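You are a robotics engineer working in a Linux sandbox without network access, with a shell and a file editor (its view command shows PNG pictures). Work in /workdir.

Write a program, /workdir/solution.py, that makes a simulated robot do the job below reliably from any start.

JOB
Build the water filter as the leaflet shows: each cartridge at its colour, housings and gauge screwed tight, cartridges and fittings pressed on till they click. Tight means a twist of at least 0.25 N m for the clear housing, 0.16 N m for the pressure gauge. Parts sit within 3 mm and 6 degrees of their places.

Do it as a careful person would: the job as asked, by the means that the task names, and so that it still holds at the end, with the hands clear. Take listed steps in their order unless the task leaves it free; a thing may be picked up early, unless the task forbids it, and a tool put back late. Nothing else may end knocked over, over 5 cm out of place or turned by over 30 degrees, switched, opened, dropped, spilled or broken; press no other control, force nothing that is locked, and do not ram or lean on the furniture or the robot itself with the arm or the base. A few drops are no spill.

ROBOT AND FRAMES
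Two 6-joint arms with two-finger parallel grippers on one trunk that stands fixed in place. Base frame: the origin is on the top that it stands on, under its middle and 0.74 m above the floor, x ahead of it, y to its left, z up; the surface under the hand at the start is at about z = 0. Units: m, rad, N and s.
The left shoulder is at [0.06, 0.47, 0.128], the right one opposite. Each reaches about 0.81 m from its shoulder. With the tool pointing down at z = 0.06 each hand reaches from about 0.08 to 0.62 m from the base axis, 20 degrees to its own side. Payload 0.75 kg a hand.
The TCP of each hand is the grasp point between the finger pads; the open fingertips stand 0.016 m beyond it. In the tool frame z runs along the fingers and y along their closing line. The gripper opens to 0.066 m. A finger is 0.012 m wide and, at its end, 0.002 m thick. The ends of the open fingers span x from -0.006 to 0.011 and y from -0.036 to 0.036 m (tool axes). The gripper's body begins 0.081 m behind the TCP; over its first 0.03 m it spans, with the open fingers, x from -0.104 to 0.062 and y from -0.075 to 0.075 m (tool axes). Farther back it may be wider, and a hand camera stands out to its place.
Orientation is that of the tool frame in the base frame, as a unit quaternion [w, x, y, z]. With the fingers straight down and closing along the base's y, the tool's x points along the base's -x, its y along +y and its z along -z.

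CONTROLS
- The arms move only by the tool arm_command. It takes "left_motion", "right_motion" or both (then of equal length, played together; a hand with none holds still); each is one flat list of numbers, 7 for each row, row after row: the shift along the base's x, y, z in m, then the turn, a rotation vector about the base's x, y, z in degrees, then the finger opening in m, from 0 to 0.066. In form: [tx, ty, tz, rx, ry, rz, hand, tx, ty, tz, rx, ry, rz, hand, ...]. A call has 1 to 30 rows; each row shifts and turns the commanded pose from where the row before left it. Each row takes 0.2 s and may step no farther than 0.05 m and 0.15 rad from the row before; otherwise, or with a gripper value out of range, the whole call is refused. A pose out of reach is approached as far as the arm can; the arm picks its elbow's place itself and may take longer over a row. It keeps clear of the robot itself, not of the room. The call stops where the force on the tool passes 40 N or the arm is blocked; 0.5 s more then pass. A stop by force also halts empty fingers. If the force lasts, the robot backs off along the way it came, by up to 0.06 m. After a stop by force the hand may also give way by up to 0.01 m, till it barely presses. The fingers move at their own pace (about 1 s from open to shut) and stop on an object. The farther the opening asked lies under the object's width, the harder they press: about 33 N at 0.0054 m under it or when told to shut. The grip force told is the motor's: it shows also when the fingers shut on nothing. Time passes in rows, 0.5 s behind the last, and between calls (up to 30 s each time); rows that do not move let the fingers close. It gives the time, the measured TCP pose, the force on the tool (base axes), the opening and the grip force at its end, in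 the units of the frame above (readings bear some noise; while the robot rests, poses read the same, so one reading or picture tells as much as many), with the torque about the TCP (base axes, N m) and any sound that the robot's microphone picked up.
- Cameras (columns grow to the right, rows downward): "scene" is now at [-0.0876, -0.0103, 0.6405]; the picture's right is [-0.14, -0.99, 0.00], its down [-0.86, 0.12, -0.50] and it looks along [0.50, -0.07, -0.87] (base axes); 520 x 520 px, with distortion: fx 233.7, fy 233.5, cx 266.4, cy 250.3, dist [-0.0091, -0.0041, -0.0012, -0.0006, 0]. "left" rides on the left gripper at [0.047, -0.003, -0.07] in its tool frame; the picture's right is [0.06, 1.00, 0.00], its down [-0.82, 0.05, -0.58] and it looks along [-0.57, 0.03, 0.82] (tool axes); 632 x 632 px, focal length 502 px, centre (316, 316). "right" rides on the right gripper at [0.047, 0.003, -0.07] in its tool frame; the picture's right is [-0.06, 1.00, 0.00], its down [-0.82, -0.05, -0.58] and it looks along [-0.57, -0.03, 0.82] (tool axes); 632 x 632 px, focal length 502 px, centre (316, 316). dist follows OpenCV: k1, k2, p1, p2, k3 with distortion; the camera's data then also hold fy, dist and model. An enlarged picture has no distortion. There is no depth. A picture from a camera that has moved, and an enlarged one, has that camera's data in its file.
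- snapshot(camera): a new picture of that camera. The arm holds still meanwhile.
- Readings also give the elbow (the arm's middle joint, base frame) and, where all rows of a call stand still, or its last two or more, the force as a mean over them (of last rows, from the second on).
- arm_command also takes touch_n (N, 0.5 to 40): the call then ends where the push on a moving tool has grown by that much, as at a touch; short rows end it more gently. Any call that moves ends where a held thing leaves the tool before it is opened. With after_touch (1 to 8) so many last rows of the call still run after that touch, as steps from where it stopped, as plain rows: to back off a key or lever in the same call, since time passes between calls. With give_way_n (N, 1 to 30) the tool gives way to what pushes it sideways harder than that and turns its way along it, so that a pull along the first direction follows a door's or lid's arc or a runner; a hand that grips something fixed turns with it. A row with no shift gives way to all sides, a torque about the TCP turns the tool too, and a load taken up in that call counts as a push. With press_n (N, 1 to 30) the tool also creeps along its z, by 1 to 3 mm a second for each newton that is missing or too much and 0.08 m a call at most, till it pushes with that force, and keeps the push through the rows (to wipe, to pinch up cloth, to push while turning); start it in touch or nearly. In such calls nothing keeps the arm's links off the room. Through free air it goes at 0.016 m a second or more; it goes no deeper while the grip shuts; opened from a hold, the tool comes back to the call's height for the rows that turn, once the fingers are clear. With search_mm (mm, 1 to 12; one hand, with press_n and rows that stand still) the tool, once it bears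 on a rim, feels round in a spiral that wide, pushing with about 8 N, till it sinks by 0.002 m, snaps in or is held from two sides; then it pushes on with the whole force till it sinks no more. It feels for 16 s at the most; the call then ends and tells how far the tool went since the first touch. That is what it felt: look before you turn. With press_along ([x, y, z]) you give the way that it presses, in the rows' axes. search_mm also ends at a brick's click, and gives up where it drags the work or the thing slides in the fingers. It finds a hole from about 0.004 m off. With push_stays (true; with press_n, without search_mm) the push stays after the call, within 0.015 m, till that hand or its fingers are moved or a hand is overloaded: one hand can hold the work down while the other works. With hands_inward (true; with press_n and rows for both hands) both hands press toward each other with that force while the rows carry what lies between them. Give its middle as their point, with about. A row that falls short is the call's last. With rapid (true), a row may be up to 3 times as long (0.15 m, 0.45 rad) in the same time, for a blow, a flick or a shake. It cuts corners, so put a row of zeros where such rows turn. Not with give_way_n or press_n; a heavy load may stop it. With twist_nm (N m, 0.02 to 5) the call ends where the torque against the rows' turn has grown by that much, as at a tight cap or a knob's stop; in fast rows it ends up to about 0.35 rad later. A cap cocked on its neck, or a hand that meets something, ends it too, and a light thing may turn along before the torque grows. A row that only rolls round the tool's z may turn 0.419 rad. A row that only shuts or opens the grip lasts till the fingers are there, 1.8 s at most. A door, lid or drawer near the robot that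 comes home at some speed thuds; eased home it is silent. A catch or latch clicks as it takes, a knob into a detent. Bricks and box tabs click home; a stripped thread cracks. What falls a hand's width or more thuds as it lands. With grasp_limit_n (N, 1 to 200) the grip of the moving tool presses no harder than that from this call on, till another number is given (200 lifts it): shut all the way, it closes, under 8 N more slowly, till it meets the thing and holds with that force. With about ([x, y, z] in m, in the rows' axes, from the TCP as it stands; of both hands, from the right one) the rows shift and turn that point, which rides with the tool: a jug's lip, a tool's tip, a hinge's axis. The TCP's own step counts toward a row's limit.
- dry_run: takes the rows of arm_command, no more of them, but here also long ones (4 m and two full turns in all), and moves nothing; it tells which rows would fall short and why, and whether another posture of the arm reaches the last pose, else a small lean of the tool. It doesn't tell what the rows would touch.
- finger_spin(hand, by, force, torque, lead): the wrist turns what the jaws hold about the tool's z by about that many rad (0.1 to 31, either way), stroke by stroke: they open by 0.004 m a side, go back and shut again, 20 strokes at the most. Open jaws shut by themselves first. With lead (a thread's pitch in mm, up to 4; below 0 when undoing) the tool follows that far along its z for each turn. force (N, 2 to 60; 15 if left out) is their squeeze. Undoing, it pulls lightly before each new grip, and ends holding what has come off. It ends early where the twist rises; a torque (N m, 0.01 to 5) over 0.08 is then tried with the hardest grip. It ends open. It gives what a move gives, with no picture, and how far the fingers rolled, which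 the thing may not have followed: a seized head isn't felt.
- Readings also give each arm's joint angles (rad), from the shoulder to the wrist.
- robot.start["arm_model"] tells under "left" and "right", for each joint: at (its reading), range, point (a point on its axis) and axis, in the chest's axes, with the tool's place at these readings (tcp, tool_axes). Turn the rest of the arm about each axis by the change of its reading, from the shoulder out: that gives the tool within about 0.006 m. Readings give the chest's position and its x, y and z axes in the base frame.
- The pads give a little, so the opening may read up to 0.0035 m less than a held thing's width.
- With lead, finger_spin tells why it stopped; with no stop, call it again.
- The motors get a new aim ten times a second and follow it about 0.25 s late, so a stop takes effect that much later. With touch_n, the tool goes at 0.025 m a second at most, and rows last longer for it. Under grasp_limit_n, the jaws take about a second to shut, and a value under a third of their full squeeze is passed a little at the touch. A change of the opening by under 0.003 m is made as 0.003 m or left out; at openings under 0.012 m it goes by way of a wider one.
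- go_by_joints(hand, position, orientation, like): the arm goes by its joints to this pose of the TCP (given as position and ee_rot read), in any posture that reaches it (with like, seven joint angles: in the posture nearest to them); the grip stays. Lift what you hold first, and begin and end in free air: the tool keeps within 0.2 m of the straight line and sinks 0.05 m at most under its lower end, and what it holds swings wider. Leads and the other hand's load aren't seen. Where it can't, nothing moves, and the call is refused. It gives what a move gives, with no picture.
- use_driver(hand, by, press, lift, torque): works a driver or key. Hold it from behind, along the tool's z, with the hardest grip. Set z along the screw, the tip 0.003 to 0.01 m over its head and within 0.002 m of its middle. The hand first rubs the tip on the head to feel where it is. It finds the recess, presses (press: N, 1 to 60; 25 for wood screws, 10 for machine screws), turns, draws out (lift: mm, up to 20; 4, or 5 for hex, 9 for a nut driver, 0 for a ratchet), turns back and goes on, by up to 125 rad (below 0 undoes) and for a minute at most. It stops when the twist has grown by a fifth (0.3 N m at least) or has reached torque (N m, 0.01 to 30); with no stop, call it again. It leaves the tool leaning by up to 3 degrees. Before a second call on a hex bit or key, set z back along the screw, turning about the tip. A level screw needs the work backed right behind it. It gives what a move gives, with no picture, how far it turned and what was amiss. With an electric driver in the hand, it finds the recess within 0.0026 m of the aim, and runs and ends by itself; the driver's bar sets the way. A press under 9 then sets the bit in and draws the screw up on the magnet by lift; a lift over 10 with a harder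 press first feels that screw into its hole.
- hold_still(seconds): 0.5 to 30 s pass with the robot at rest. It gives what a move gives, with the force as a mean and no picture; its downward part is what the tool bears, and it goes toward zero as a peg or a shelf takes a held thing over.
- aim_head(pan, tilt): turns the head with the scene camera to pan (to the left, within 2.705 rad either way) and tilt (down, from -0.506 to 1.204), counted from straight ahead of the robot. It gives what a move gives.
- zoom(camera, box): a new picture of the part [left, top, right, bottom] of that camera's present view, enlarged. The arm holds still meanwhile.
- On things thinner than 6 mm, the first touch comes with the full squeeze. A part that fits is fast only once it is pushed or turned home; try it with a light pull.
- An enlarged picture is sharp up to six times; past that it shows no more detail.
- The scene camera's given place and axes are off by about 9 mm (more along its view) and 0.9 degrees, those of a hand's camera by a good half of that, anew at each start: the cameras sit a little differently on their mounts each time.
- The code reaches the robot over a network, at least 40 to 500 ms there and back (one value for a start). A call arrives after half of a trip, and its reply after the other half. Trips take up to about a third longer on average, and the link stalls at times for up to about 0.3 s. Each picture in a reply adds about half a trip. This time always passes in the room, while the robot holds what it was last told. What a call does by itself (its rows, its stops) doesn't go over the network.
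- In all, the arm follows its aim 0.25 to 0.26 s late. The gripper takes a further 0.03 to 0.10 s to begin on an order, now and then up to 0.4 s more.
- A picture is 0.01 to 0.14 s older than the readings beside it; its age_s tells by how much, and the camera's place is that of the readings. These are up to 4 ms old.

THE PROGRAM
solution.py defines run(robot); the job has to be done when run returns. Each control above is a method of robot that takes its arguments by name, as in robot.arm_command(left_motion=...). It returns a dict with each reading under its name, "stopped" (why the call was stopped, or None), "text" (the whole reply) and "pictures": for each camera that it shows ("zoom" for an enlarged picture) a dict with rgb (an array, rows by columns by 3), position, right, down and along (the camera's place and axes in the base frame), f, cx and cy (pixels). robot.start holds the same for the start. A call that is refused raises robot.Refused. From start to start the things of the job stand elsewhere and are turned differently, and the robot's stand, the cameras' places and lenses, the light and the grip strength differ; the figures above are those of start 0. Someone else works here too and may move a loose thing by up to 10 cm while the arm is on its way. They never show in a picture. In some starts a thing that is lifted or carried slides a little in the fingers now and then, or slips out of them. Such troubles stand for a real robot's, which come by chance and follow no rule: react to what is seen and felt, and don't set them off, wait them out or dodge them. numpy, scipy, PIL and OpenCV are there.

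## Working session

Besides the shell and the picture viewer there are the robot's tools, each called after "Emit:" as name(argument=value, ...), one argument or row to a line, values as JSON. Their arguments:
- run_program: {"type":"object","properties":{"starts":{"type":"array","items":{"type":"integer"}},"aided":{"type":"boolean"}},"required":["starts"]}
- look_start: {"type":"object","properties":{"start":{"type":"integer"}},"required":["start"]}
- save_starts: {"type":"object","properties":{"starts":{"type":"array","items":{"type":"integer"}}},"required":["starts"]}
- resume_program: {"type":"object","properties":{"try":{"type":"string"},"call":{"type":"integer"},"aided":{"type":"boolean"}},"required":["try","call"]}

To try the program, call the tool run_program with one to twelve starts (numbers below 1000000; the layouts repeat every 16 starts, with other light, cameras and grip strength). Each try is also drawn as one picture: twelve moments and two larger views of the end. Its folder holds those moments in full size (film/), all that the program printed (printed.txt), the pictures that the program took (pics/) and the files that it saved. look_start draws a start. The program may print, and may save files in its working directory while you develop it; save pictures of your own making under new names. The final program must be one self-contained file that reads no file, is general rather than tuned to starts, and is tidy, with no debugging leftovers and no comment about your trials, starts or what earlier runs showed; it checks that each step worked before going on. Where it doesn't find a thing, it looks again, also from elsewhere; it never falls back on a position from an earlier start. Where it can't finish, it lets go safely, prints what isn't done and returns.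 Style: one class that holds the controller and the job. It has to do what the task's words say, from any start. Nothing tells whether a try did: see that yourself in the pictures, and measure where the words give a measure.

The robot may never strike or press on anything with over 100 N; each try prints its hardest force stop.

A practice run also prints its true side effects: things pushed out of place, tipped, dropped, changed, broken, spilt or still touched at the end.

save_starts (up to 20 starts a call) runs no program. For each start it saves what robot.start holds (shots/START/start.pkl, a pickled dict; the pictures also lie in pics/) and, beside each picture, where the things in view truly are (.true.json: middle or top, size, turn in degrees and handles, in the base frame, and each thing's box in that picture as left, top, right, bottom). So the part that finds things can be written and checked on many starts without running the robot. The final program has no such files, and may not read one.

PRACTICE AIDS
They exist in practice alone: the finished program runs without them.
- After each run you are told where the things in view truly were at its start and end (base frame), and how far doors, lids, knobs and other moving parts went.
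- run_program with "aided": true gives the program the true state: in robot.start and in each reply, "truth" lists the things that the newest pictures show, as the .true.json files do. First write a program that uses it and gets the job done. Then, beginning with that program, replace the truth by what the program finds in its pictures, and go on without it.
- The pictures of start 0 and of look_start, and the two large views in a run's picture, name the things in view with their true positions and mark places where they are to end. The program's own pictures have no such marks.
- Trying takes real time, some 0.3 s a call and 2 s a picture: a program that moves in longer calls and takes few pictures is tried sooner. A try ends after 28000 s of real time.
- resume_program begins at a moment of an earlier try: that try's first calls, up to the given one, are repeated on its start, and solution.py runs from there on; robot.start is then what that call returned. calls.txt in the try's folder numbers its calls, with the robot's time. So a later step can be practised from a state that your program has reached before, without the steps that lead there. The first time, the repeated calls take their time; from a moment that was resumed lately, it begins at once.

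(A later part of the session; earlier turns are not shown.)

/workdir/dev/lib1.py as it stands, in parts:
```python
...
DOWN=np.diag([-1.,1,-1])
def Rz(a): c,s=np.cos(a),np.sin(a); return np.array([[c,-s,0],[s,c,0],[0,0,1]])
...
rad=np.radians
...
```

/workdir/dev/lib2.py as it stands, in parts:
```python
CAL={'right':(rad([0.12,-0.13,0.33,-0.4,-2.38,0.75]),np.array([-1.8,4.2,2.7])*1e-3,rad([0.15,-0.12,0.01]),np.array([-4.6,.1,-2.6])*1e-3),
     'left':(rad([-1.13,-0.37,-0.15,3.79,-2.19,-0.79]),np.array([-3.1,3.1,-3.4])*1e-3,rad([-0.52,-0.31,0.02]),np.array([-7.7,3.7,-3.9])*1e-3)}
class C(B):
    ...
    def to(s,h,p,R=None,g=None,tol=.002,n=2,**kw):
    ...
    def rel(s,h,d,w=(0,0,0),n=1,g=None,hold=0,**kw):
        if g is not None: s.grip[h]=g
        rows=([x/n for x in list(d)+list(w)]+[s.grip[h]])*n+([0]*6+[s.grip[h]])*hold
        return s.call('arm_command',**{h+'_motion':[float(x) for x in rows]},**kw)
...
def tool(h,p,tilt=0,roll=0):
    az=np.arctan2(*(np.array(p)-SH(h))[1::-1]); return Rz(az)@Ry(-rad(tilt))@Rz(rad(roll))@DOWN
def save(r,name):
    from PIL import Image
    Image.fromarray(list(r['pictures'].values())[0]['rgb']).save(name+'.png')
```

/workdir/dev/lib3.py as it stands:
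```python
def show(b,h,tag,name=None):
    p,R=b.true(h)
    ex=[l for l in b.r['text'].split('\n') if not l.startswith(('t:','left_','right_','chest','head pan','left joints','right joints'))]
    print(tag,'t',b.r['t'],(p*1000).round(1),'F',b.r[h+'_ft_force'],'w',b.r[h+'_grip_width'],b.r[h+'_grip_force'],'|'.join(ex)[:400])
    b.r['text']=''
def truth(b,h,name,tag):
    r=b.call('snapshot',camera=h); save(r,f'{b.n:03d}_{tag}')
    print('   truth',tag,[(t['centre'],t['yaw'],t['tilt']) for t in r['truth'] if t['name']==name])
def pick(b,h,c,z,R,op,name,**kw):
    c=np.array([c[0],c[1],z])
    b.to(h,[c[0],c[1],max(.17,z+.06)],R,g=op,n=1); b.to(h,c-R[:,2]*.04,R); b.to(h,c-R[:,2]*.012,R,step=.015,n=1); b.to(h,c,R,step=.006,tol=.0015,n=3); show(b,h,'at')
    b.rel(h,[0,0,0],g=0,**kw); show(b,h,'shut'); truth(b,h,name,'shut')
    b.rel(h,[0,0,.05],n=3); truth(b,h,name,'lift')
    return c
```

```bash
cd /workdir; cat dev/edge.py dev/util.py dev/cal5.py; cat dev/tab.txt
```

```text
from util import *
from scipy.ndimage import map_coordinates, gaussian_filter
from scipy.optimize import least_squares
G0=dict(top=0.030,sx=0.02,sy=0.082,sr=0.022,sz=0.052,pr=0.005,pz=0.069,
        ex=0.037,ey=0.16,er=0.0045,ez=0.045, gx=-0.039,gy=0.154,gr=0.005,gz=0.042, wx=-0.046,wy=0,wr=0.003,wz=0.038,
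        ox=0.037,oy=-0.161,orr=0.006,oz=0.045,kx=-0.038,ky=-0.155,kr=0.004,kz=0.045)
def proj(P,p,R,pic):
    q=(P-p)@R
    return np.c_[q[:,0]/q[:,2]*pic['f']+pic['cx'],q[:,1]/q[:,2]*pic['f']+pic['cy']]
def curves(G):
    C=[]
    for k in(-1,0,1):
        C.append(('far',G['sx'],k*G['sy'],G['sz'],G['sr'],48,1))
        C.append(('near',G['sx'],k*G['sy'],G['top'],G['sr'],48,1))
    for a,r in(('e','er'),('g','gr'),('w','wr'),('o','orr'),('k','kr')):
        C.append(('far',G[a+'x'],G[a+'y'],G[a+'z'],G[r],24,1))
    return C
def points(G,p,sel=None):
    Ps=[];Ns=[];S=[]
    for i,(kind,x,y,z,r,n,pol) in enumerate(curves(G)):
        a=np.arange(n)*2*np.pi/n; N=np.c_[np.cos(a),np.sin(a),0*a]; P=np.array([x,y,z])+r*N
        d=p-P; f=(N*d).sum(1)/np.linalg.norm(d,axis=1)
        Ps.append(P);Ns.append(N);S.append(f<-0.02 if kind=='far' else f>0.12)
    P=np.vstack(Ps);N=np.vstack(Ns);S=np.concatenate(S)
    T=np.cross([0,0,1],N)
    # plate edges
    E=[];EN=[];ET=[]
    for sx in(-1,1):
        for y in np.linspace(-.18,.18,37): E.append([sx*0.07,y,G['top']]);EN.append([sx,0,0])
        for x in np.linspace(-.06,.06,13): E.append([x,sx*.19,G['top']]);EN.append([0,sx,0])
    return P,N,T,S,np.array(E),np.array(EN)
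def fingers(pic):
    m=np.zeros(pic['rgb'].shape[:2],np.uint8)
    cv2.fillPoly(m,[np.array([[0,255],[165,195],[195,260],[60,632],[0,632]]),np.array([[632,250],[470,195],[455,260],[590,632],[632,632]])],1)
    return m
def match(pic,img,P,N,T,p,R,w):
    uv=proj(P,p,R,pic); t=proj(P+1e-4*T,p,R,pic)-uv; t/=np.linalg.norm(t,axis=1)[:,None]
    n=np.c_[t[:,1],-t[:,0]]; o=proj(P+1e-4*N,p,R,pic)-uv; n*=np.sign((n*o).sum(1))[:,None]
    s=np.arange(-w-1,w+1.01,0.5)
    X=uv[:,None]+s[None,:,None]*n[:,None]
    v=map_coordinates(img,[X[...,1],X[...,0]],order=1,mode='nearest')
    g=v[:,:-2]-v[:,2:]; s=s[1:-1]
    k=np.clip(g.argmax(1),1,len(s)-2); i=np.arange(len(k))
    a,b,c=g[i,k-1],g[i,k],g[i,k+1]
    off=s[k]+0.5*np.clip(0.5*(a-c)/np.minimum(a-2*b+c,-1e-6),-1,1)
    H,W=img.shape
    ok=(uv>w).all(1)&(uv[:,0]<W-w)&(uv[:,1]<H-w)&(b>5)
    m=fingers(pic); ok&=m[np.clip(uv[:,1].astype(int),0,H-1),np.clip(uv[:,0].astype(int),0,W-1)]==0
    return uv+off[:,None]*n,n,ok
def apply(x,p,R): return p+x[:3],Rot.from_rotvec(x[3:6]).as_matrix()@R
def fit(pic,G,p,R,coarse=True):
    rgb=pic['rgb'].astype(float); L=rgb.mean(2)
    if coarse:
        bl=gaussian_filter((rgb[...,2]-rgb[...,0])/(rgb.sum(2)+20),2); bl=np.clip(bl*15+0.8,-1,1)
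        wh=gaussian_filter(np.clip((rgb.min(2)-150)/30,-1,1),2)
        m=fingers(pic)>0; bl[m]=0;wh[m]=0
        gx,gy=np.meshgrid(np.linspace(-.085,.085,18),np.linspace(-.205,.205,42)); Q=np.c_[gx.ravel(),gy.ravel(),np.full(gx.size,.03)]
        sg=np.where((abs(Q[:,0])<.07)&(abs(Q[:,1])<.19),1.,-1)
        a=np.arange(16)*np.pi/8
        W=np.array([[G['sx']+r*np.cos(t),k*G['sy']+r*np.sin(t),.05] for k in(-1,0,1) for r in(.01,.019) for t in a])
        best=(-1e9,)
        for yaw in np.radians(np.arange(-6,7,2)):
          for dz in(-.02,-.01,0,.01):
            R1=Rot.from_rotvec([0,0,yaw]).as_matrix()@R;p1=p+[0,0,dz]
            u=proj(Q,p1,R1,pic);u2=proj(W,p1,R1,pic)
            sh=np.array([[i,j] for i in range(-60,61,4) for j in range(-60,61,4)])
            def smp(im,u):
                X=(u[None]+sh[:,None]).astype(int); ok=(X>=0).all(2)&(X<632).all(2); X=np.clip(X,0,631)
                return im[X[...,1],X[...,0]]*ok
            sc=smp(bl,u)@sg+3*smp(wh,u2).sum(1); k=sc.argmax()
            if sc[k]>best[0]: best=(sc[k],p1,R1,u+sh[k],u)
        _,p,R,ut,u=best; ok=(ut>0).all(1)&(ut<632).all(1)
        x=least_squares(lambda x:np.r_[(proj(Q[ok],*apply(x,p,R),pic)-ut[ok]).ravel(),x[:3]*5000],np.zeros(6)).x
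        p,R=apply(x,p,R)
    img=gaussian_filter(L,0.7)
    for w in(10,7,5,3,2,2):
        P,N,T,S,E,EN=points(G,p)
        uv,n,ok=match(pic,img,P,N,T,p,R,w); ok&=S
        if w>=5:
            bl=gaussian_filter((rgb[...,2]-rgb[...,0])/(rgb.sum(2)+20),1)*500
            uv2,n2,ok2=match(pic,bl,E,EN,np.cross([0,0,1],EN),p,R,w+4); ok2&=(EN*(p-E)).sum(1)<0
            PP=np.r_[P[ok],E[ok2]];U=np.r_[uv[ok],uv2[ok2]];NN=np.r_[n[ok],n2[ok2]]
        else: PP=P[ok];U=uv[ok];NN=n[ok]
        r=least_squares(lambda x:np.r_[((proj(PP,*apply(x,p,R),pic)-U)*NN).sum(1),x[:3]*100,x[3:]*10],np.zeros(6),loss='cauchy',f_scale=max(.5,w/4))
        p,R=apply(r.x,p,R)
    return p,R,(ok,uv,n),np.median(abs(r.fun))
def draw(pic,G,p,R,sc=2):
    im=cv2.resize(pic['rgb'],None,fx=sc,fy=sc,interpolation=cv2.INTER_CUBIC)
    P,N,T,S,E,EN=points(G,p)
    for u in proj(np.r_[P[S],E],p,R,pic): cv2.circle(im,tuple(((u+.5)*sc).astype(int)),1,(255,0,0),-1)
    return im
import json,pickle,glob,os,re
import numpy as np, cv2
from PIL import Image
from scipy.spatial.transform import Rotation as Rot
np.set_printoptions(precision=4,suppress=True,linewidth=170)
def loadpic(f):
    j=json.load(open(f[:-4]+'.json')); j={k:(np.array(v) if isinstance(v,list) else v) for k,v in j.items()}
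    j['rgb']=np.array(Image.open(f).convert('RGB')); return j
def q2R(q): return Rot.from_quat([q[1],q[2],q[3],q[0]]).as_matrix()
def camR(p): 
    M=np.c_[p['right'],p['down'],p['along']]; u,_,v=np.linalg.svd(M); return u@v
def hit(p,uv,z):
    d=camR(p)@np.array([(uv[0]-p['cx'])/p['f'],(uv[1]-p['cy'])/p['f'],1]); o=p['position']
    return o+d*(z-o[2])/d[2]
from edge import *
import lib1,sys
from lib1 import fk,ik,SH,SG,Rz,Ry
base,D=pickle.load(open(sys.argv[1]+'/c4.pkl','rb'))
G=pickle.load(open('dev/G.pkl','rb'))
for k in('sx','ex','gx','wx','ox','kx'): G[k]+=0.002
P=points(G,np.array([0,0,1.]))[0]+base
def grav(h,q):
    def U(q):
        p,R=fk(h,q); s=SG[h]; R0=Rz(s*q[0]); e=SH(h)+R0@Ry(q[1]+lib1.A1)@[0,0,lib1.L1]; w=p-lib1.L3*R[:,2]
        com=w+R[:,2]*.095-R[:,0]*.03
        return 9.81*(.6*com[2]+.12*w[2]+.7*(w[2]+e[2])/2+.8*(e[2]*.7))
    return np.array([-(U(q+1e-5*e)-U(q))/1e-5 for e in np.eye(6)])
for h in('right','left'):
    S=[d for d in D if d['h']==h]
    for d in S:
        d['tq']=grav(h,d['q']); d['qc']=ik(h,*d['cmd'],1); d['fk0']=fk(h,d['q'])
        d['cp']=d['Rr'].T@(d['pic']['position']-d['pr']); d['cR']=d['Rr'].T@camR(d['pic'])
    def cam(x,d,y=np.zeros(6)):
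        p0,R0=d['fk0']
        p1,R1=fk(h,d['q']+x[:6]+x[12:18]*d['tq']+x[18:24]*np.tanh(d['tq']/.03)+x[24:30]*(d['q']-[.7,.2,1.3,0,1.6,0])+y)
        Rt=R1@R0.T@d['Rr']; pt=p1+d['pr']-p0
        return pt+Rt@(d['cp']+x[6:9])+x[30:33],Rt@Rot.from_rotvec(x[9:12]).as_matrix()@d['cR']
    for k,(sag,bl,sc) in enumerate([(1e-5,1e-5,1e-5),(.05,1e-5,1e-5),(1e-5,.02,1e-5),(.05,.02,1e-5),(.05,.02,.02)]):
        def res(x):
            o=[x[:6]/.05,x[6:9]/.004,x[9:12]/.008,x[12:18]/sag,x[18:24]/bl,x[24:30]/sc,x[30:33]/.002]
            for d in S:
                p,R=cam(x,d); ok,uv,n=d['m']
                o.append(((proj(P[ok],p,R,d['pic'])-uv[ok])*n[ok]).sum(1)/5)
            return np.concatenate(o)
        r=least_squares(res,np.zeros(33),loss='soft_l1',f_scale=.4,x_scale='jac'); x=r.x
        print(h,'off',np.degrees(x[:6]).round(2),'mount',(x[6:9]*1000).round(1),np.degrees(x[9:12]).round(2),'sag',np.degrees(x[12:18]).round(2),'bl',np.degrees(x[18:24]).round(2),'sc',x[24:30].round(3),(x[30:]*1000).round(1),round(r.cost,1))
        if k==3:
          for d in S:
            p,R=cam(x,d); ok,uv,n=d['m']
            print('  ',d['n'],((d['p']-p)*1000).round(1),np.degrees(Rot.from_matrix(d['R']@R.T).as_rotvec()).round(2),np.sqrt(np.median((((proj(P[ok],p,R,d['pic'])-uv[ok])*n[ok]).sum(1))**2)).round(1),d['tq'].round(2)[1:],np.degrees(d['qc']-d['q']).round(1))
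== 0 [0.3648, 0.2021, 0.2231] [0.3383, -0.1008, 0.2227] [-0.141, 1.047] [-0.0876 -0.0103  0.6405] 233.7 502.1 502.1
    black cartridge [0.246, 0.097, 0.044] -93.0 [0.036, 0.036, 0.088]
    blue knob [0.492, -0.335, 0.014] -11.0 [0.034, 0.034, 0.027]
    clear housing [0.238, -0.279, 0.064] -127.0 [0.055, 0.055, 0.128]
    clear housing [0.384, -0.32, 0.064] -69.0 [0.055, 0.055, 0.128]
    clear housing [0.516, -0.246, 0.064] 97.0 [0.055, 0.055, 0.128]
    filter base [0.365, -0.05, 0.035] -90.0 [0.38, 0.14, 0.069]
    green cartridge [0.456, 0.182, 0.044] 101.0 [0.036, 0.036, 0.088]
    inlet elbow [0.174, 0.29, 0.018] 120.0 [0.04, 0.025, 0.036]
    pressure gauge [0.354, 0.334, 0.017] -21.0 [0.04, 0.04, 0.034]
    red seal ring [0.487, 0.001, 0.015] -79.0 [0.057, 0.057, 0.006]
    red seal ring [0.501, -0.07, 0.015] -79.0 [0.057, 0.057, 0.006]
    red seal ring [0.514, -0.141, 0.015] -79.0 [0.057, 0.057, 0.006]
    ring rest [0.501, -0.07, 0.006] -79.0 [0.22, 0.038, 0.012]
    swan neck spout [0.294, -0.445, 0.07] 174.0 [0.083, 0.032, 0.141]
    white cartridge [0.298, 0.215, 0.044] 166.0 [0.036, 0.036, 0.088]
    yellow month wheel [0.174, 0.22, 0.007] -121.0 [0.03, 0.03, 0.013]
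== 1 [0.3494, 0.2793, 0.275] [0.39, -0.6214, 0.2099] [-0.103, 1.014] [-0.0848 -0.0078  0.6429] 245.7 502.1 502.1
    black cartridge [0.164, 0.109, 0.044] -165.0 
    blue knob [0.126, -0.218, 0.014] 171.0 
    clear housing [0.225, -0.388, 0.064] -47.0 
    clear housing [0.237, -0.268, 0.064] -133.0 
    clear housing [0.454, -0.22, 0.064] 11.0 
    green cartridge [0.385, 0.249, 0.044] 101.0 
    inlet elbow [0.085, 0.193, 0.018] 46.0 
    pressure gauge [0.367, 0.37, 0.017] 90.0 
    red seal ring [0.475, 0.054, 0.015] -75.0 
    red seal ring [0.494, -0.015, 0.015] -75.0 
    red seal ring [0.513, -0.085, 0.015] -75.0 
    scrap tray [0.405, -0.64, 0.011] -90.0 
    swan neck spout [0.452, -0.369, 0.07] 27.0 
    valve cartridge [0.305, -0.67, 0.03] -90.0 
    white cartridge [0.212, 0.302, 0.044] 68.0 
    yellow month wheel [0.325, 0.267, 0.007] 88.0 
== 2 [0.3033, 0.1804, 0.2442] [0.3407, -0.0914, 0.2225] [0.04, 1.1] [-0.091   0.0028  0.6368] 227.7 502.1 502.1
    black cartridge [0.095, 0.18, 0.044] -46.0 
    blue knob [0.375, -0.394, 0.014] 100.0 
    clear housing [0.116, -0.274, 0.064] 18.0 
    clear housing [0.295, -0.295, 0.064] -19.0 
    clear housing [0.438, -0.252, 0.064] 136.0 
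    filter base [0.315, 0.0, 0.035] -90.0 [0.38, 0.14, 0.069]
    green cartridge [0.31, 0.26, 0.044] -154.0 
    inlet elbow [0.394, 0.263, 0.018] 179.0 
    pressure gauge [0.422, 0.429, 0.017] -165.0 
    red seal ring [0.449, -0.014, 0.015] -78.0 
    red seal ring [0.464, -0.084, 0.015] -78.0 
    red seal ring [0.479, -0.155, 0.015] -78.0 
    ring rest [0.464, -0.084, 0.006] -78.0 [0.22, 0.038, 0.012]
    swan neck spout [0.085, -0.098, 0.07] 148.0 
    white cartridge [0.213, 0.296, 0.044] 139.0 
    yellow month wheel [0.132, 0.044, 0.007] 42.0 
== 3 [0.388, 0.3512, 0.2714] [0.3954, -0.4709, 0.2033] [-0.042, 1.037] [-0.0863 -0.0031  0.6412] 273.3 502.1 502.1
    black cartridge [0.19, 0.16, 0.044] -118.0 
    blue knob [0.118, 0.036, 0.014] 105.0 
    clear housing [0.223, -0.364, 0.064] 161.0 
    clear housing [0.256, -0.252, 0.064] -148.0 
    clear housing [0.501, -0.202, 0.064] -30.0 
    foot flange [0.305, -0.58, 0.006] -90.0 
    green cartridge [0.435, 0.226, 0.044] -99.0 
    inlet elbow [0.247, 0.423, 0.018] 104.0 
    pressure gauge [0.283, 0.326, 0.017] 55.0 
    red seal ring [0.481, 0.057, 0.015] -75.0 
    red seal ring [0.5, -0.013, 0.015] -75.0 
    red seal ring [0.519, -0.082, 0.015] -75.0 
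    scrap tray [0.405, -0.64, 0.011] -90.0 
    swan neck spout [0.112, -0.166, 0.07] 138.0 
    white cartridge [0.353, 0.248, 0.044] -25.0 
    yellow month wheel [0.177, 0.234, 0.007] 157.0 
== 4 [0.3308, 0.3022, 0.2245] [0.3458, -0.0697, 0.2218] [-0.017, 0.906] [-0.0769 -0.0015  0.6515] 247.5 502.1 502.1
    black cartridge [0.256, 0.207, 0.044] -44.0 
    blue knob [0.425, -0.465, 0.014] -32.0 
    clear housing [0.207, -0.241, 0.064] -25.0 
    clear housing [0.26, -0.343, 0.064] -61.0 
    clear housing [0.498, -0.248, 0.064] -87.0 
    filter base [0.365, -0.05, 0.035] -90.0 [0.38, 0.14, 0.069]
    green cartridge [0.445, 0.196, 0.044] 124.0 
    inlet elbow [0.207, 0.397, 0.018] -48.0 
    pressure gauge [0.479, 0.384, 0.017] -106.0 
    red seal ring [0.531, -0.156, 0.015] -93.0 
    red seal ring [0.536, -0.084, 0.015] -93.0 
    red seal ring [0.54, -0.013, 0.015] -93.0 
    ring rest [0.536, -0.084, 0.006] -93.0 [0.22, 0.038, 0.012]
    swan neck spout [0.393, -0.311, 0.07] 117.0 
    white cartridge [0.331, 0.273, 0.044] -148.0 
    yellow month wheel [0.185, 0.296, 0.007] -155.0 
== 5 [0.3327, 0.2537, 0.2848] [0.3466, -0.0654, 0.2484] [-0.096, 1.025] [-0.0855 -0.0073  0.6422] 284.9 502.1 502.1
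    black cartridge [0.148, 0.065, 0.044] 117.0 
    blue knob [0.348, -0.445, 0.014] 109.0 
    clear housing [0.145, -0.328, 0.064] -67.0 
    clear housing [0.168, -0.224, 0.064] 137.0 
    clear housing [0.296, -0.302, 0.064] 119.0 
    filter base [0.315, -0.05, 0.035] -90.0 [0.38, 0.14, 0.069]
    green cartridge [0.388, 0.203, 0.044] -13.0 
    inlet elbow [0.285, 0.336, 0.018] 44.0 
    pressure gauge [0.425, 0.392, 0.017] -137.0 
    red seal ring [0.474, -0.182, 0.015] -97.0 
    red seal ring [0.482, -0.11, 0.015] -97.0 
    red seal ring [0.491, -0.039, 0.015] -97.0 
    ring rest [0.482, -0.11, 0.006] -97.0 [0.22, 0.038, 0.012]
    swan neck spout [0.55, -0.307, 0.07] -6.0 
    white cartridge [0.282, 0.247, 0.044] -64.0 
    yellow month wheel [0.165, 0.281, 0.007] -91.0 
== 6 [0.3065, 0.2854, 0.3124] [0.3957, -0.4695, 0.2034] [-0.005, 1.021] [-8.500e-02 -4.000e-04  6.423e-01] 260.0 502.1 502.1
    black cartridge [0.089, 0.335, 0.044] 94.0 
    blue knob [0.212, -0.464, 0.014] -13.0 
    clear housing [0.039, -0.102, 0.064] -45.0 
    clear housing [0.176, -0.282, 0.064] -113.0 
    clear housing [0.371, -0.254, 0.064] 32.0 
    foot flange [0.255, -0.58, 0.006] -90.0 
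    green cartridge [0.393, 0.15, 0.044] -103.0 
    inlet elbow [0.087, 0.207, 0.018] 96.0 
    pressure gauge [0.314, 0.341, 0.017] -64.0 
    red seal ring [0.394, -0.123, 0.015] -105.0 
    red seal ring [0.412, -0.053, 0.015] -105.0 
    red seal ring [0.431, 0.017, 0.015] -105.0 
    scrap tray [0.355, -0.64, 0.011] -90.0 
    swan neck spout [0.485, -0.295, 0.07] -150.0 
    white cartridge [0.299, 0.266, 0.044] -119.0 
    yellow month wheel [0.185, 0.424, 0.007] -115.0 
== 7 [0.3374, 0.2456, 0.224] [0.2843, -0.0515, 0.2686] [-0.084, 0.96] [-0.0809 -0.0066  0.6471] 254.7 502.1 502.1
    black cartridge [0.194, 0.232, 0.044] 80.0 
    blue knob [0.276, -0.377, 0.014] -57.0 
    clear housing [0.067, -0.17, 0.064] -167.0 
    clear housing [0.282, -0.254, 0.064] -178.0 
    clear housing [0.571, -0.271, 0.064] 163.0 
    filter base [0.365, 0.0, 0.035] -90.0 [0.38, 0.14, 0.069]
    green cartridge [0.447, 0.228, 0.044] -76.0 
    inlet elbow [0.196, -0.065, 0.018] -77.0 
    leaflet [0.629, 0.32, 0.133] -90.0 
    pressure gauge [0.452, 0.368, 0.017] -48.0 
    red seal ring [0.482, -0.101, 0.015] -90.0 
    red seal ring [0.482, -0.029, 0.015] -90.0 
    red seal ring [0.482, 0.043, 0.015] -90.0 
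    swan neck spout [0.18, -0.258, 0.07] 66.0 
    white cartridge [0.386, 0.256, 0.044] 96.0 
    yellow month wheel [0.31, 0.304, 0.007] 106.0 
== 8 [0.354, 0.2769, 0.2706] [0.285, -0.0467, 0.247] [-0.07, 0.916] [-0.0778 -0.0057  0.6506] 239.9 502.1 502.1
    black cartridge [0.147, 0.099, 0.044] 134.0 
    blue knob [0.252, -0.125, 0.014] 103.0 
    clear housing [0.171, -0.351, 0.064] -7.0 
    clear housing [0.309, -0.286, 0.064] -81.0 
    clear housing [0.396, -0.286, 0.064] -94.0 
    filter base [0.365, 0.0, 0.035] -90.0 [0.38, 0.14, 0.069]
    green cartridge [0.372, 0.279, 0.044] -161.0 
    inlet elbow [0.231, 0.198, 0.018] 12.0 
    pressure gauge [0.413, 0.352, 0.017] 85.0 
    red seal ring [0.489, 0.043, 0.015] -89.0 
    red seal ring [0.491, -0.029, 0.015] -89.0 
    red seal ring [0.493, -0.101, 0.015] -89.0 
    ring rest [0.491, -0.029, 0.006] -89.0 [0.22, 0.038, 0.012]
    swan neck spout [0.329, -0.421, 0.07] -170.0 
    white cartridge [0.295, 0.228, 0.044] -104.0 
    yellow month wheel [0.48, 0.451, 0.007] -94.0 
== 9 [0.302, 0.1825, 0.2471] [0.3367, -0.1059, 0.2225] [-0.075, 0.925] [-0.0783 -0.0061  0.65  ] 268.4 502.1 502.1
    black cartridge [0.121, 0.038, 0.044] 140.0 
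    blue knob [0.221, -0.052, 0.014] 113.0 
    clear housing [0.114, -0.312, 0.064] 28.0 
    clear housing [0.235, -0.257, 0.064] 157.0 
    clear housing [0.397, -0.314, 0.064] 159.0 
    filter base [0.365, -0.05, 0.035] -90.0 [0.38, 0.14, 0.069]
    green cartridge [0.415, 0.29, 0.044] 49.0 
    inlet elbow [0.176, 0.322, 0.018] 107.0 
    pressure gauge [0.344, 0.331, 0.017] 131.0 
    red seal ring [0.486, 0.029, 0.015] -89.0 
    red seal ring [0.487, -0.043, 0.015] -89.0 
    red seal ring [0.488, -0.115, 0.015] -89.0 
    ring rest [0.487, -0.043, 0.006] -89.0 [0.22, 0.038, 0.012]
    swan neck spout [0.632, -0.164, 0.07] -23.0 
    white cartridge [0.342, 0.193, 0.044] 75.0 
    yellow month wheel [0.245, 0.048, 0.007] -1.0 
== 10 [0.3506, 0.2931, 0.2801] [0.3473, -0.0624, 0.2221] [-0.066, 1.035] [-0.0862 -0.0049  0.6413] 288.8 502.1 502.1
    black cartridge [0.077, 0.156, 0.044] 178.0 
    blue knob [0.366, -0.295, 0.014] -75.0 
    clear housing [0.176, -0.162, 0.064] 84.0 
    clear housing [0.246, -0.26, 0.064] -87.0 
    clear housing [0.535, -0.191, 0.064] 59.0 
    filter base [0.315, 0.0, 0.035] -90.0 [0.38, 0.14, 0.069]
    green cartridge [0.404, 0.271, 0.044] -146.0 
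    inlet elbow [0.427, 0.19, 0.018] -95.0 
    pressure gauge [0.379, 0.474, 0.017] 121.0 
    red seal ring [0.447, -0.105, 0.015] -91.0 
    red seal ring [0.448, -0.033, 0.015] -91.0 
    red seal ring [0.449, 0.039, 0.015] -91.0 
    ring rest [0.448, -0.033, 0.006] -91.0 [0.22, 0.038, 0.012]
    swan neck spout [0.259, -0.398, 0.07] 123.0 
    white cartridge [0.214, 0.275, 0.044] 139.0 
    yellow month wheel [0.142, 0.113, 0.007] 175.0 
== 11 [0.3963, 0.3512, 0.2535] [0.3803, -0.6406, 0.2149] [0.007, 0.929] [-7.840e-02  5.000e-04  6.497e-01] 225.1 502.1 502.1
    black cartridge [0.14, 0.141, 0.044] -6.0 
    blue knob [0.309, -0.444, 0.014] 18.0 
    clear housing [0.209, -0.325, 0.064] -99.0 
    clear housing [0.414, -0.325, 0.064] -124.0 
    clear housing [0.524, -0.224, 0.064] -164.0 
    foot flange [0.355, -0.63, 0.006] -90.0 
    green cartridge [0.429, 0.205, 0.044] -105.0 
    inlet elbow [0.37, 0.363, 0.018] -85.0 
    pressure gauge [0.374, 0.274, 0.017] -60.0 
    red seal ring [0.524, -0.133, 0.015] -91.0 
    red seal ring [0.525, -0.061, 0.015] -91.0 
    red seal ring [0.527, 0.011, 0.015] -91.0 
    swan neck spout [0.166, -0.061, 0.07] -138.0 
    valve cartridge [0.355, -0.72, 0.03] -90.0 
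    white cartridge [0.289, 0.22, 0.044] -16.0 
    yellow month wheel [0.158, 0.356, 0.007] 166.0 
== 12 [0.2689, 0.2304, 0.316] [0.3757, -0.649, 0.2123] [-0.173, 0.981] [-0.0832 -0.0134  0.6455] 236.5 502.1 502.1
    black cartridge [0.15, 0.136, 0.044] 47.0 
    blue knob [0.318, -0.422, 0.014] -120.0 
    clear housing [0.229, -0.266, 0.064] 130.0 
    clear housing [0.342, -0.303, 0.064] -97.0 
    clear housing [0.553, -0.323, 0.064] 13.0 
    foot flange [0.355, -0.63, 0.006] -90.0 
    green cartridge [0.391, 0.194, 0.044] -81.0 
    inlet elbow [0.151, 0.305, 0.018] -141.0 
    pressure gauge [0.355, 0.397, 0.017] 89.0 
    red seal ring [0.519, -0.155, 0.015] -93.0 
    red seal ring [0.523, -0.083, 0.015] -93.0 
    red seal ring [0.526, -0.011, 0.015] -93.0 
    swan neck spout [0.32, -0.509, 0.07] -67.0 
    valve cartridge [0.355, -0.72, 0.03] -90.0 
    white cartridge [0.357, 0.257, 0.044] -96.0 
    yellow month wheel [0.363, 0.311, 0.007] 11.0 
== 13 [0.3047, 0.1794, 0.2775] [0.3435, -0.0809, 0.222] [-0.162, 1.1] [-0.092  -0.0112  0.6368] 244.1 502.1 502.1
    black cartridge [0.199, 0.177, 0.044] -84.0 
    clear housing [0.053, -0.312, 0.064] 51.0 
    clear housing [0.313, -0.368, 0.064] 96.0 
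    clear housing [0.442, -0.326, 0.064] 118.0 
    filter base [0.365, -0.05, 0.035] -90.0 [0.38, 0.14, 0.069]
    green cartridge [0.481, 0.064, 0.044] -64.0 
    inlet elbow [0.157, 0.1, 0.018] 145.0 
    leaflet [0.629, 0.27, 0.133] -90.0 
    pressure gauge [0.475, 0.343, 0.017] -119.0 
    red seal ring [0.533, -0.167, 0.015] -91.0 
    red seal ring [0.533, -0.095, 0.015] -91.0 
    red seal ring [0.534, -0.023, 0.015] -91.0 
    ring rest [0.533, -0.095, 0.006] -91.0 [0.22, 0.038, 0.012]
    swan neck spout [0.193, -0.317, 0.07] -158.0 
    white cartridge [0.408, 0.244, 0.044] 131.0 
    yellow month wheel [0.21, 0.317, 0.007] -14.0 
== 14 [0.2961, 0.2957, 0.3515] [0.2888, 0.0015, 0.2216] [-0.059, 0.983] [-0.0822 -0.0046  0.6454] 255.7 502.1 502.1
    black cartridge [0.244, 0.251, 0.044] -84.0 
    clear housing [0.167, -0.204, 0.064] -90.0 
    clear housing [0.347, -0.286, 0.064] -145.0 
    clear housing [0.543, -0.156, 0.064] 155.0 
    filter base [0.315, 0.0, 0.035] -90.0 [0.38, 0.14, 0.069]
    green cartridge [0.432, 0.179, 0.044] 41.0 
    inlet elbow [0.128, 0.298, 0.018] 92.0 
    leaflet [0.579, 0.32, 0.133] -90.0 
    pressure gauge [0.404, 0.336, 0.017] 57.0 
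    red seal ring [0.441, -0.087, 0.015] -91.0 
    red seal ring [0.443, -0.015, 0.015] -91.0 
    red seal ring [0.444, 0.057, 0.015] -91.0 
    ring rest [0.443, -0.015, 0.006] -91.0 [0.22, 0.038, 0.012]
    swan neck spout [0.429, -0.417, 0.07] -33.0 
    white cartridge [0.318, 0.282, 0.044] -96.0 
    yellow month wheel [0.257, 0.396, 0.007] -46.0 
== 15 [0.3752, 0.3359, 0.2509] [0.3519, -0.0335, 0.2213] [-0.058, 0.967] [-0.0808 -0.0045  0.646 ] 258.5 502.1 502.1
    black cartridge [0.244, 0.232, 0.044] 153.0 
    blue knob [0.057, -0.213, 0.014] -71.0 
    clear housing [0.25, -0.254, 0.064] 26.0 
    clear housing [0.413, -0.287, 0.064] 34.0 
    clear housing [0.55, -0.2, 0.064] -35.0 
    filter base [0.365, 0.0, 0.035] -90.0 [0.38, 0.14, 0.069]
    green cartridge [0.476, 0.229, 0.044] 59.0 
    inlet elbow [0.138, 0.329, 0.018] 121.0 
    leaflet [0.629, 0.32, 0.133] -90.0 
    pressure gauge [0.343, 0.418, 0.017] 158.0 
    red seal ring [0.479, -0.051, 0.015] -91.0 
    red seal ring [0.481, 0.021, 0.015] -91.0 
    red seal ring [0.482, 0.093, 0.015] -91.0 
    ring rest [0.481, 0.021, 0.006] -91.0 [0.22, 0.038, 0.012]
    white cartridge [0.408, 0.28, 0.044] 84.0 
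    yellow month wheel [0.13, 0.048, 0.007] -39.0 
```

View /workdir/start0/pics/000_scene.png

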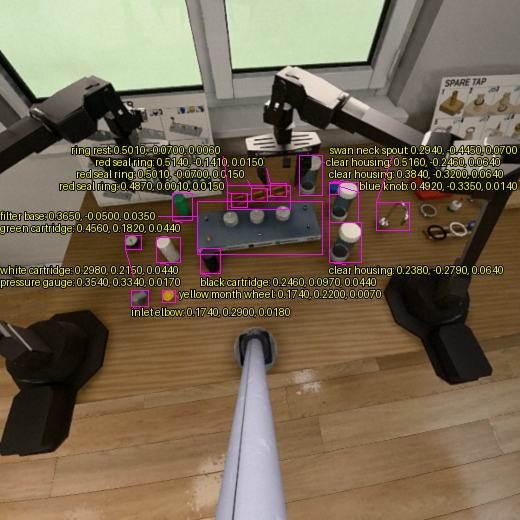

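```bash
cd /workdir; ls runs/007_start4 runs/008_start4; cat solution.py | tail -60; cat dev/mont.py dev/meas.py
```

```text
runs/007_start4:
calls.txt
film
film.png
g0.png
g1.png
g2.png
gs0.png
gs1.png
gs2.png
log.pkl
p_cartridgeb0.png
p_cartridgeb1.png
p_cartridgebs.png
p_cartridgeg0.png
p_cartridgeg1.png
p_cartridgegs.png
p_cartridgew0.png
p_cartridgew1.png
p_cartridgews.png
p_elbowi0.png
p_elbowi1.png
p_elbowis.png
p_gaugep0.png
p_gaugep1.png
p_gaugeps.png
p_housingc0.png
p_housingc1.png
p_housingcs.png
p_knobb0.png
p_knobb1.png
p_knobbs.png
p_ringr0.png
p_ringr1.png
p_ringrs.png
p_spouts0.png
p_spouts1.png
p_spoutss.png
p_wheely0.png
p_wheely1.png
p_wheelys.png
pics
printed.txt
solution.py

runs/008_start4:
009_shut.png
011_lift.png
019_over.png
021_touch.png
023_search.png
025_spin.png
027_spin.png
029_spin.png
032_end.png
039_shut.png
041_lift.png
049_over.png
051_touch.png
053_search.png
056_end.png
064_shut.png
066_lift.png
074_over.png
076_touch.png
078_search.png
081_end.png
092_shut.png
094_lift.png
100_over.png
102_touch.png
104_search.png
107_end.png
calls.txt
film
film.png
log.pkl
pics
printed.txt
solution.py
            if r['stopped'] or (np.linalg.norm(pt-p)<tol and Rot.from_matrix(Rt@R.T).magnitude()<.012): break
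        return r
    def rel(s,h,d,w=(0,0,0),n=1,g=None,hold=0,**kw):
        if g is not None: s.grip[h]=g
        rows=([x/n for x in list(d)+list(w)]+[s.grip[h]])*n+([0]*6+[s.grip[h]])*hold
        return s.call('arm_command',**{h+'_motion':[float(x) for x in rows]},**kw)
    def zoomat(s,h,P,size):
        p,R=s.true(h); y=.003*SG[h]
        c=p+R@(np.array([.047,y,-.07])+CAL[h][1]); M=R@np.array([[-.06*SG[h],1,0],[-.82,-.05*SG[h],-.58],[-.57,-.03*SG[h],.82]]).T
        v=(np.array(P)-c)@M; u=316+502*v[:2]/v[2]; k=max(502*size/v[2]/2,53)
        u=np.clip(u,k,632-k)
        return s.call('zoom',camera=h,box=[int(u[0]-k),int(u[1]-k),int(u[0]+k),int(u[1]+k)])
    def zoomscene(s,P,size):
        c=s.robot.start['pictures']['scene']; M=np.c_[c['right'],c['down'],c['along']]
        v=(np.array(P)-c['position'])@M; u=np.array([c['cx'],c['cy']])+c['f']*v[:2]/v[2]; k=max(c['f']*size/v[2]/2,43)
        return s.call('zoom',camera='scene',box=[int(u[0]-k),int(u[1]-k),int(u[0]+k),int(u[1]+k)])
def tool(h,p,tilt=0,roll=0):
    az=np.arctan2(*(np.array(p)-SH(h))[1::-1]); return Rz(az)@Ry(-rad(tilt))@Rz(rad(roll))@DOWN
def save(r,name):
    from PIL import Image
    Image.fromarray(list(r['pictures'].values())[0]['rgb']).save(name+'.png')
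def show(b,h,tag,name=None):
    p,R=b.true(h)
    ex=[l for l in b.r['text'].split('\n') if not l.startswith(('t:','left_','right_','chest','head pan','left joints','right joints'))]
    print(tag,'t',b.r['t'],(p*1000).round(1),'F',b.r[h+'_ft_force'],'w',b.r[h+'_grip_width'],b.r[h+'_grip_force'],'|'.join(ex)[:400])
    b.r['text']=''
def truth(b,h,name,tag):
    r=b.call('snapshot',camera=h); save(r,f'{b.n:03d}_{tag}')
    print('   truth',tag,[(t['centre'],t['yaw'],t['tilt']) for t in r['truth'] if t['name']==name])
def pick(b,h,c,z,R,op,name,**kw):
    c=np.array([c[0],c[1],z])
    b.to(h,[c[0],c[1],max(.17,z+.06)],R,g=op,n=1); b.to(h,c-R[:,2]*.04,R); b.to(h,c-R[:,2]*.012,R,step=.015,n=1); b.to(h,c,R,step=.006,tol=.0015,n=3); show(b,h,'at')
    b.rel(h,[0,0,0],g=0,**kw); show(b,h,'shut'); truth(b,h,name,'shut')
    b.rel(h,[0,0,.05],n=3); truth(b,h,name,'lift')
    return c
def run(robot):
    b=C(robot)
    b.to('right',[0.28,-0.5,0.25],DOWN)
    T={t['name']:t for t in robot.start['truth']}
    base=np.array([.365,-.05,0])
    for name,h,z,op,seat,top in [('pressure gauge','left',.030,.06,(-.036,.152),.043),('inlet elbow','left',.022,.05,(.037,.158),.044),('yellow month wheel','left',.019,.05,(-.044,0),.037),('blue knob','right',.026,.055,(-.036,-.152),.043)]:
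        c=np.array(T[name]['centre']); tgt=base+[*seat,0]
        R=tool(h,c,0,0); R2=tool(h,tgt,0,0)
        if 'elbow' in name:
            a=rad(T[name]['yaw']); d=np.array([-np.sin(a),np.cos(a),0]); print('elbow yaw',T[name]['yaw'])
            a=rad(132); d=np.array([np.cos(a),np.sin(a),0]); c=c-d*.0075; R=Rz(a+np.pi)@DOWN; R2=Rz(rad(-90))@DOWN
        if 'wheel' in name: R=tool(h,c,15,0); R2=tool(h,tgt,15,0)
        pick(b,h,c,z,R,op,name)
        b.to(h,[c[0],c[1],.16],R,n=1); b.to(h,tgt+[0,0,.15],R2,n=1); b.to(h,tgt+[0,0,top+z+.02],R2); b.to(h,tgt+[0,0,top+z+.006],R2,step=.006,tol=.001,n=3); show(b,h,'over'); truth(b,h,name,'over')
        b.rel(h,[0,0,-.03],n=10,touch_n=5); show(b,h,'touch'); truth(b,h,name,'touch')
        if 'gauge' in name:
            b.rel(h,[0,0,0],n=5,press_n=8,search_mm=4); show(b,h,'search'); truth(b,h,name,'search')
            for k in range(3):
                b.call('finger_spin',hand=h,by=12,force=30,torque=.2,lead=1.5); show(b,h,'spin'); truth(b,h,name,'spin')
        else:
            b.rel(h,[0,0,0],n=5,press_n=22,search_mm=4,press_along=[0,0,-1]); show(b,h,'search'); truth(b,h,name,'search')
        b.rel(h,[0,0,0],g=op); show(b,h,'open')
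        b.to(h,tgt+[0,0,.16],R2,n=1); truth(b,h,name,'end')
        if name=='yellow month wheel': b.to('left',[0.28,0.5,0.25],DOWN)
    b.save()
import sys
from PIL import Image
out=sys.argv[1]; cols=int(sys.argv[2]); size=int(sys.argv[3]); fs=sys.argv[4:]
rows=(len(fs)+cols-1)//cols
im=Image.new('RGB',(cols*size,rows*size))
from PIL import ImageDraw
for i,f in enumerate(fs):
    a=Image.open(f).convert('RGB'); a=a.resize((size,size*a.size[1]//a.size[0]),Image.LANCZOS)
    ImageDraw.Draw(a).text((3,3),f.split('/')[-1],fill=(255,255,0))
    im.paste(a,((i%cols)*size,(i//cols)*size))
im.save(out)
from util import *
from lib1 import *
exec(open('lib2.py').read())
run='../runs/007_start4'
log=pickle.load(open(run+'/log.pkl','rb'))
def truecam(h,st,pic):
    q=np.array(st[h+'_joint angles'])[[0,1,3,4,5,6]];pr,Rr=np.array(st[h+'_position']),q2R(st[h+'_ee_rot'])
    p0,R0=fk(h,q);p1,R1=fk(h,q+CAL[h][0]);Rt=R1@R0.T@Rr;pt=p1+pr-p0+CAL[h][3]
    return pt+Rt@(Rr.T@(pic['position']-pr)+CAL[h][1]),Rt@Rot.from_rotvec(CAL[h][2]).as_matrix()@Rr.T@camR(pic)
def truetool(h,st):
    p,R=fk(h,np.array(st[h+'_joint angles'])[[0,1,3,4,5,6]]+CAL[h][0]);return p+CAL[h][3],R
def rect(rgb,p,R,pic,o,a,b,xr,yr,k):
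    X,Y=np.meshgrid(np.arange(xr[0]*k,xr[1]*k)/k,np.arange(yr[1]*k,yr[0]*k,-1)/k)
    P=o+X[...,None]*a*1e-3+Y[...,None]*b*1e-3;q=(P-p)@R
    im=cv2.remap(rgb,(q[...,0]/q[...,2]*pic['f']+pic['cx']).astype('f4'),(q[...,1]/q[...,2]*pic['f']+pic['cy']).astype('f4'),cv2.INTER_CUBIC)
    im=(255*(im/255)**.6).astype('u1');ov=im.copy()
    for x in range(xr[0],xr[1],10): cv2.line(ov,((x-xr[0])*k,0),((x-xr[0])*k,9999),(0,255,255),1); x%20==0 and cv2.putText(im,str(x),((x-xr[0])*k,12),0,.4,(255,0,0))
    for y in range(yr[0],yr[1],10): cv2.line(ov,(0,(yr[1]-y)*k),(9999,(yr[1]-y)*k),(0,255,255),1); cv2.putText(im,str(y),(0,(yr[1]-y)*k),0,.4,(255,0,0))
    return cv2.addWeighted(im,.75,ov,.25,0)
if __name__=='__main__':
    st={};ims=[]
    for n,name,kw,d in log:
        st.update(d)
        if name=='snapshot' and len(ims)<2:
            pic=d['pictures']['left'];p,R=truecam('left',st,pic);o,T=truetool('right',st)
            ims.append(rect(np.array(Image.open(f'{run}/g{len(ims)}.png')),p,R,pic,o,T[:,1-len(ims)],-T[:,2],(-110,110),(-30,240),3))
    Image.fromarray(np.hstack(ims)).save('a.png')
```

```bash
cd /workdir; R=runs/007_start4; python3 dev/mont.py dev/a.png 6 300 $R/p_cartridgeb0.png $R/p_cartridgeb1.png $R/p_cartridgeg0.png $R/p_cartridgeg1.png $R/p_cartridgew0.png $R/p_cartridgew1.png $R/p_elbowi0.png $R/p_elbowi1.png $R/p_gaugep0.png $R/p_gaugep1.png $R/p_housingc0.png $R/p_housingc1.png $R/p_knobb0.png $R/p_knobb1.png $R/p_ringr0.png $R/p_ringr1.png $R/p_spouts0.png $R/p_spouts1.png $R/p_wheely0.png $R/p_wheely1.png $R/p_spoutss.png $R/p_elbowis.png $R/p_housingcs.png $R/p_ringrs.png
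```

```text
(no output)
```

View /workdir/dev/a.png

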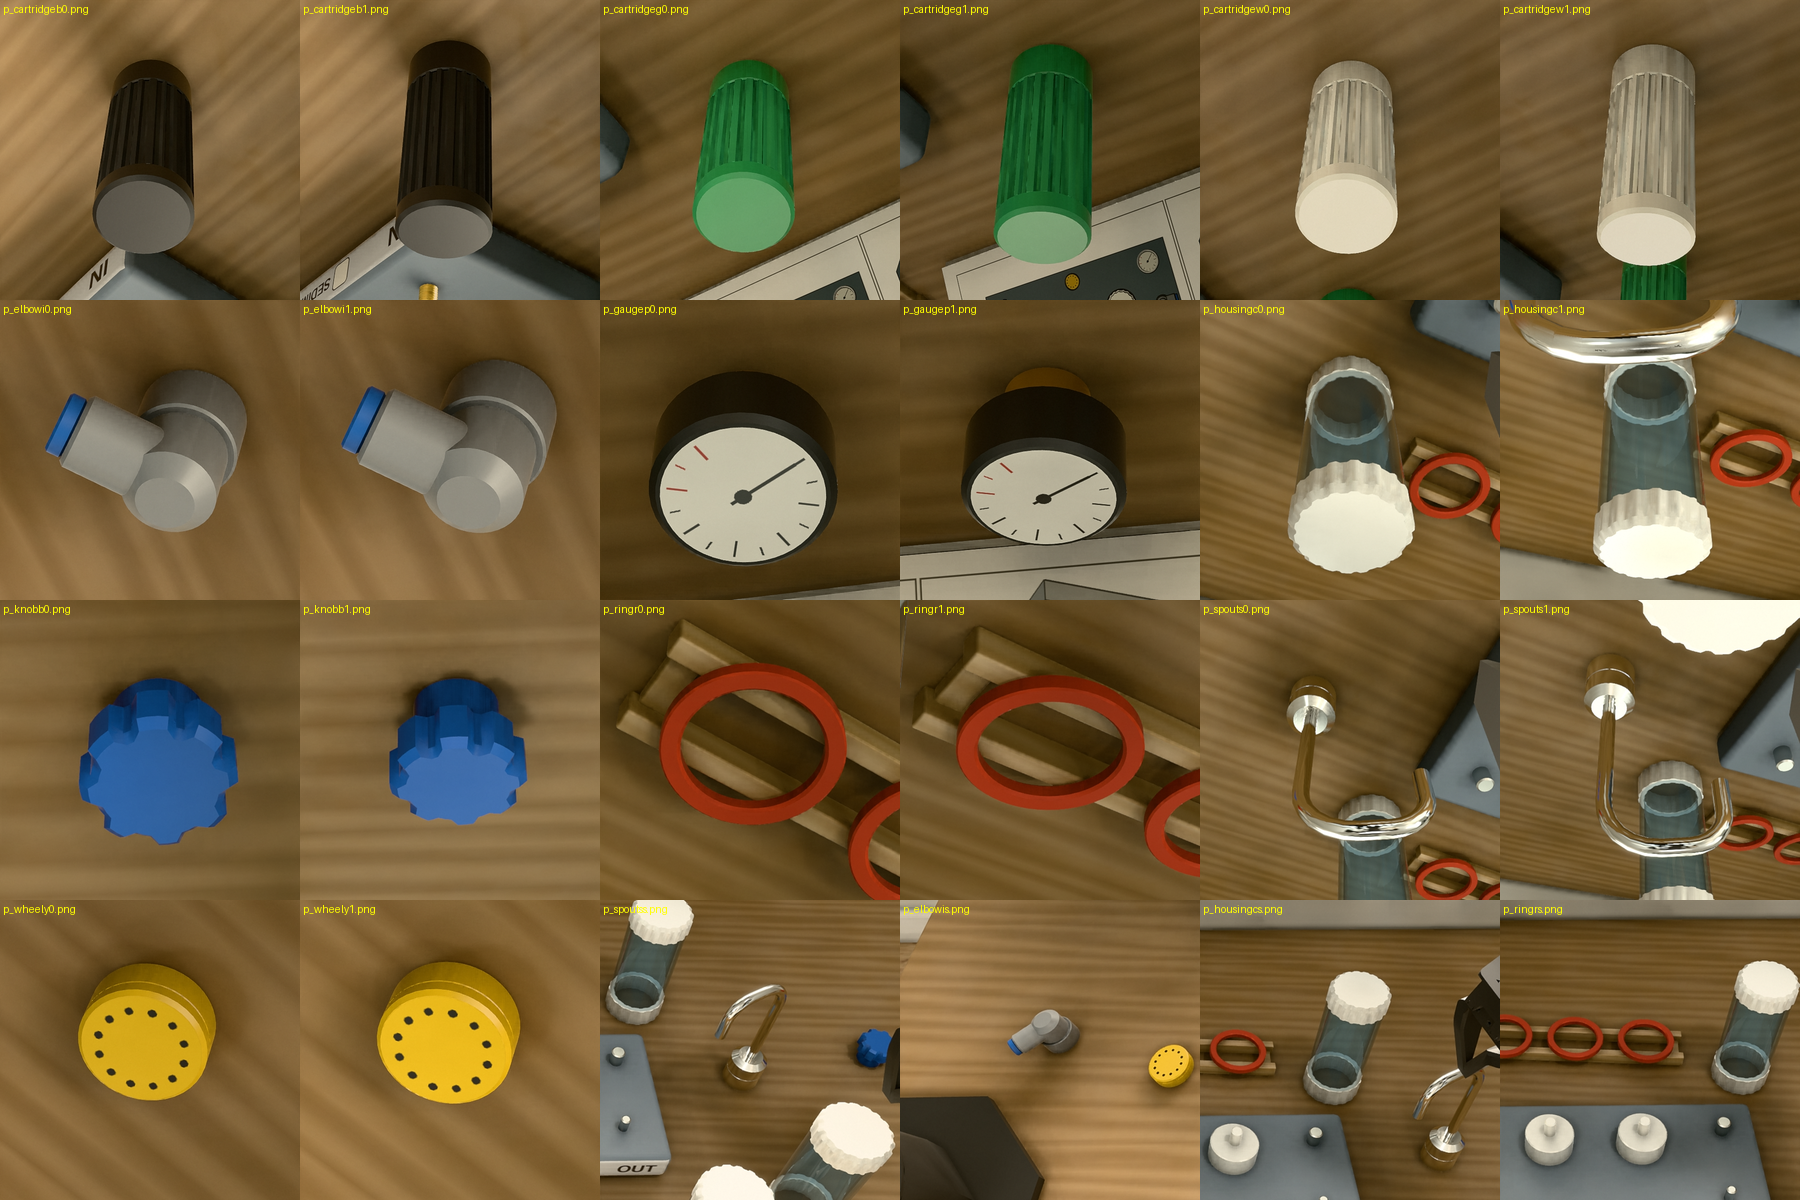

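```bash
cd /workdir; tail -3 runs/008_start4/calls.txt | cut -c1-200; sed -i 's/np.array(\[-4.6,.1,-2.6\])/np.array([-6.6,.1,-2.6])/; s/np.array(\[-7.7,3.7,-3.9\])/np.array([-9.7,3.7,-3.9])/' dev/lib2.py
cat > dev/test.py <<'EOF'
def run(robot):
    b=C(robot)
    base=np.array([.365,-.05,0])
    h='left'; tgt=base+[.035,.158,0]; R=tool(h,tgt,0,0)
    b.to(h,tgt+[0,0,.16],R,g=0.004,n=1); b.to(h,tgt+[0,0,.10],R); b.to(h,tgt+[0,0,.092],R,step=.006,tol=.001,n=3); show(b,h,'over')
    b.rel(h,[0,0,0],n=15,press_n=22); show(b,h,'press'); truth(b,h,'inlet elbow','press')
    b.to(h,tgt+[0,0,.16],R,n=1); truth(b,h,'inlet elbow','end')
    b.to('left',[0.28,0.5,0.25],DOWN)
    h='right'; name='red seal ring'
    for c,sy,tilt,lim in [((.531,-.156),-.082,0,2),((.536,-.084),0,15,5)]:
        c=np.array([*c,0]); tgt=base+[.02,sy,0]
        R=tool(h,c,tilt,0); R2=tool(h,tgt,tilt,0)
        if tilt==0: R=Rz(rad(90))@DOWN; R2=R
        z=.026
        pick(b,h,c,z,R,.066,name,grasp_limit_n=lim)
        b.to(h,[c[0],c[1],.12],R,n=1); b.to(h,tgt+[0,0,.12],R2,n=1); b.to(h,tgt+[0,0,.08],R2); b.to(h,tgt+[0,0,.05+z-.012+.004],R2,step=.006,tol=.001,n=3); show(b,h,'over'); truth(b,h,name,'over')
        b.rel(h,[0,0,-.024],n=10); show(b,h,'down'); truth(b,h,name,'down')
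        b.rel(h,[0,0,0],g=.066); show(b,h,'open')
        b.to(h,tgt+[0,0,.12],R2,n=1); truth(b,h,name,'end')
    b.save()
EOF
cat dev/lib1.py dev/lib2.py dev/lib3.py dev/test.py > solution.py
```

```text
105 241.9 s arm_command
106 243.1 s arm_command
107 243.2 s snapshot
```

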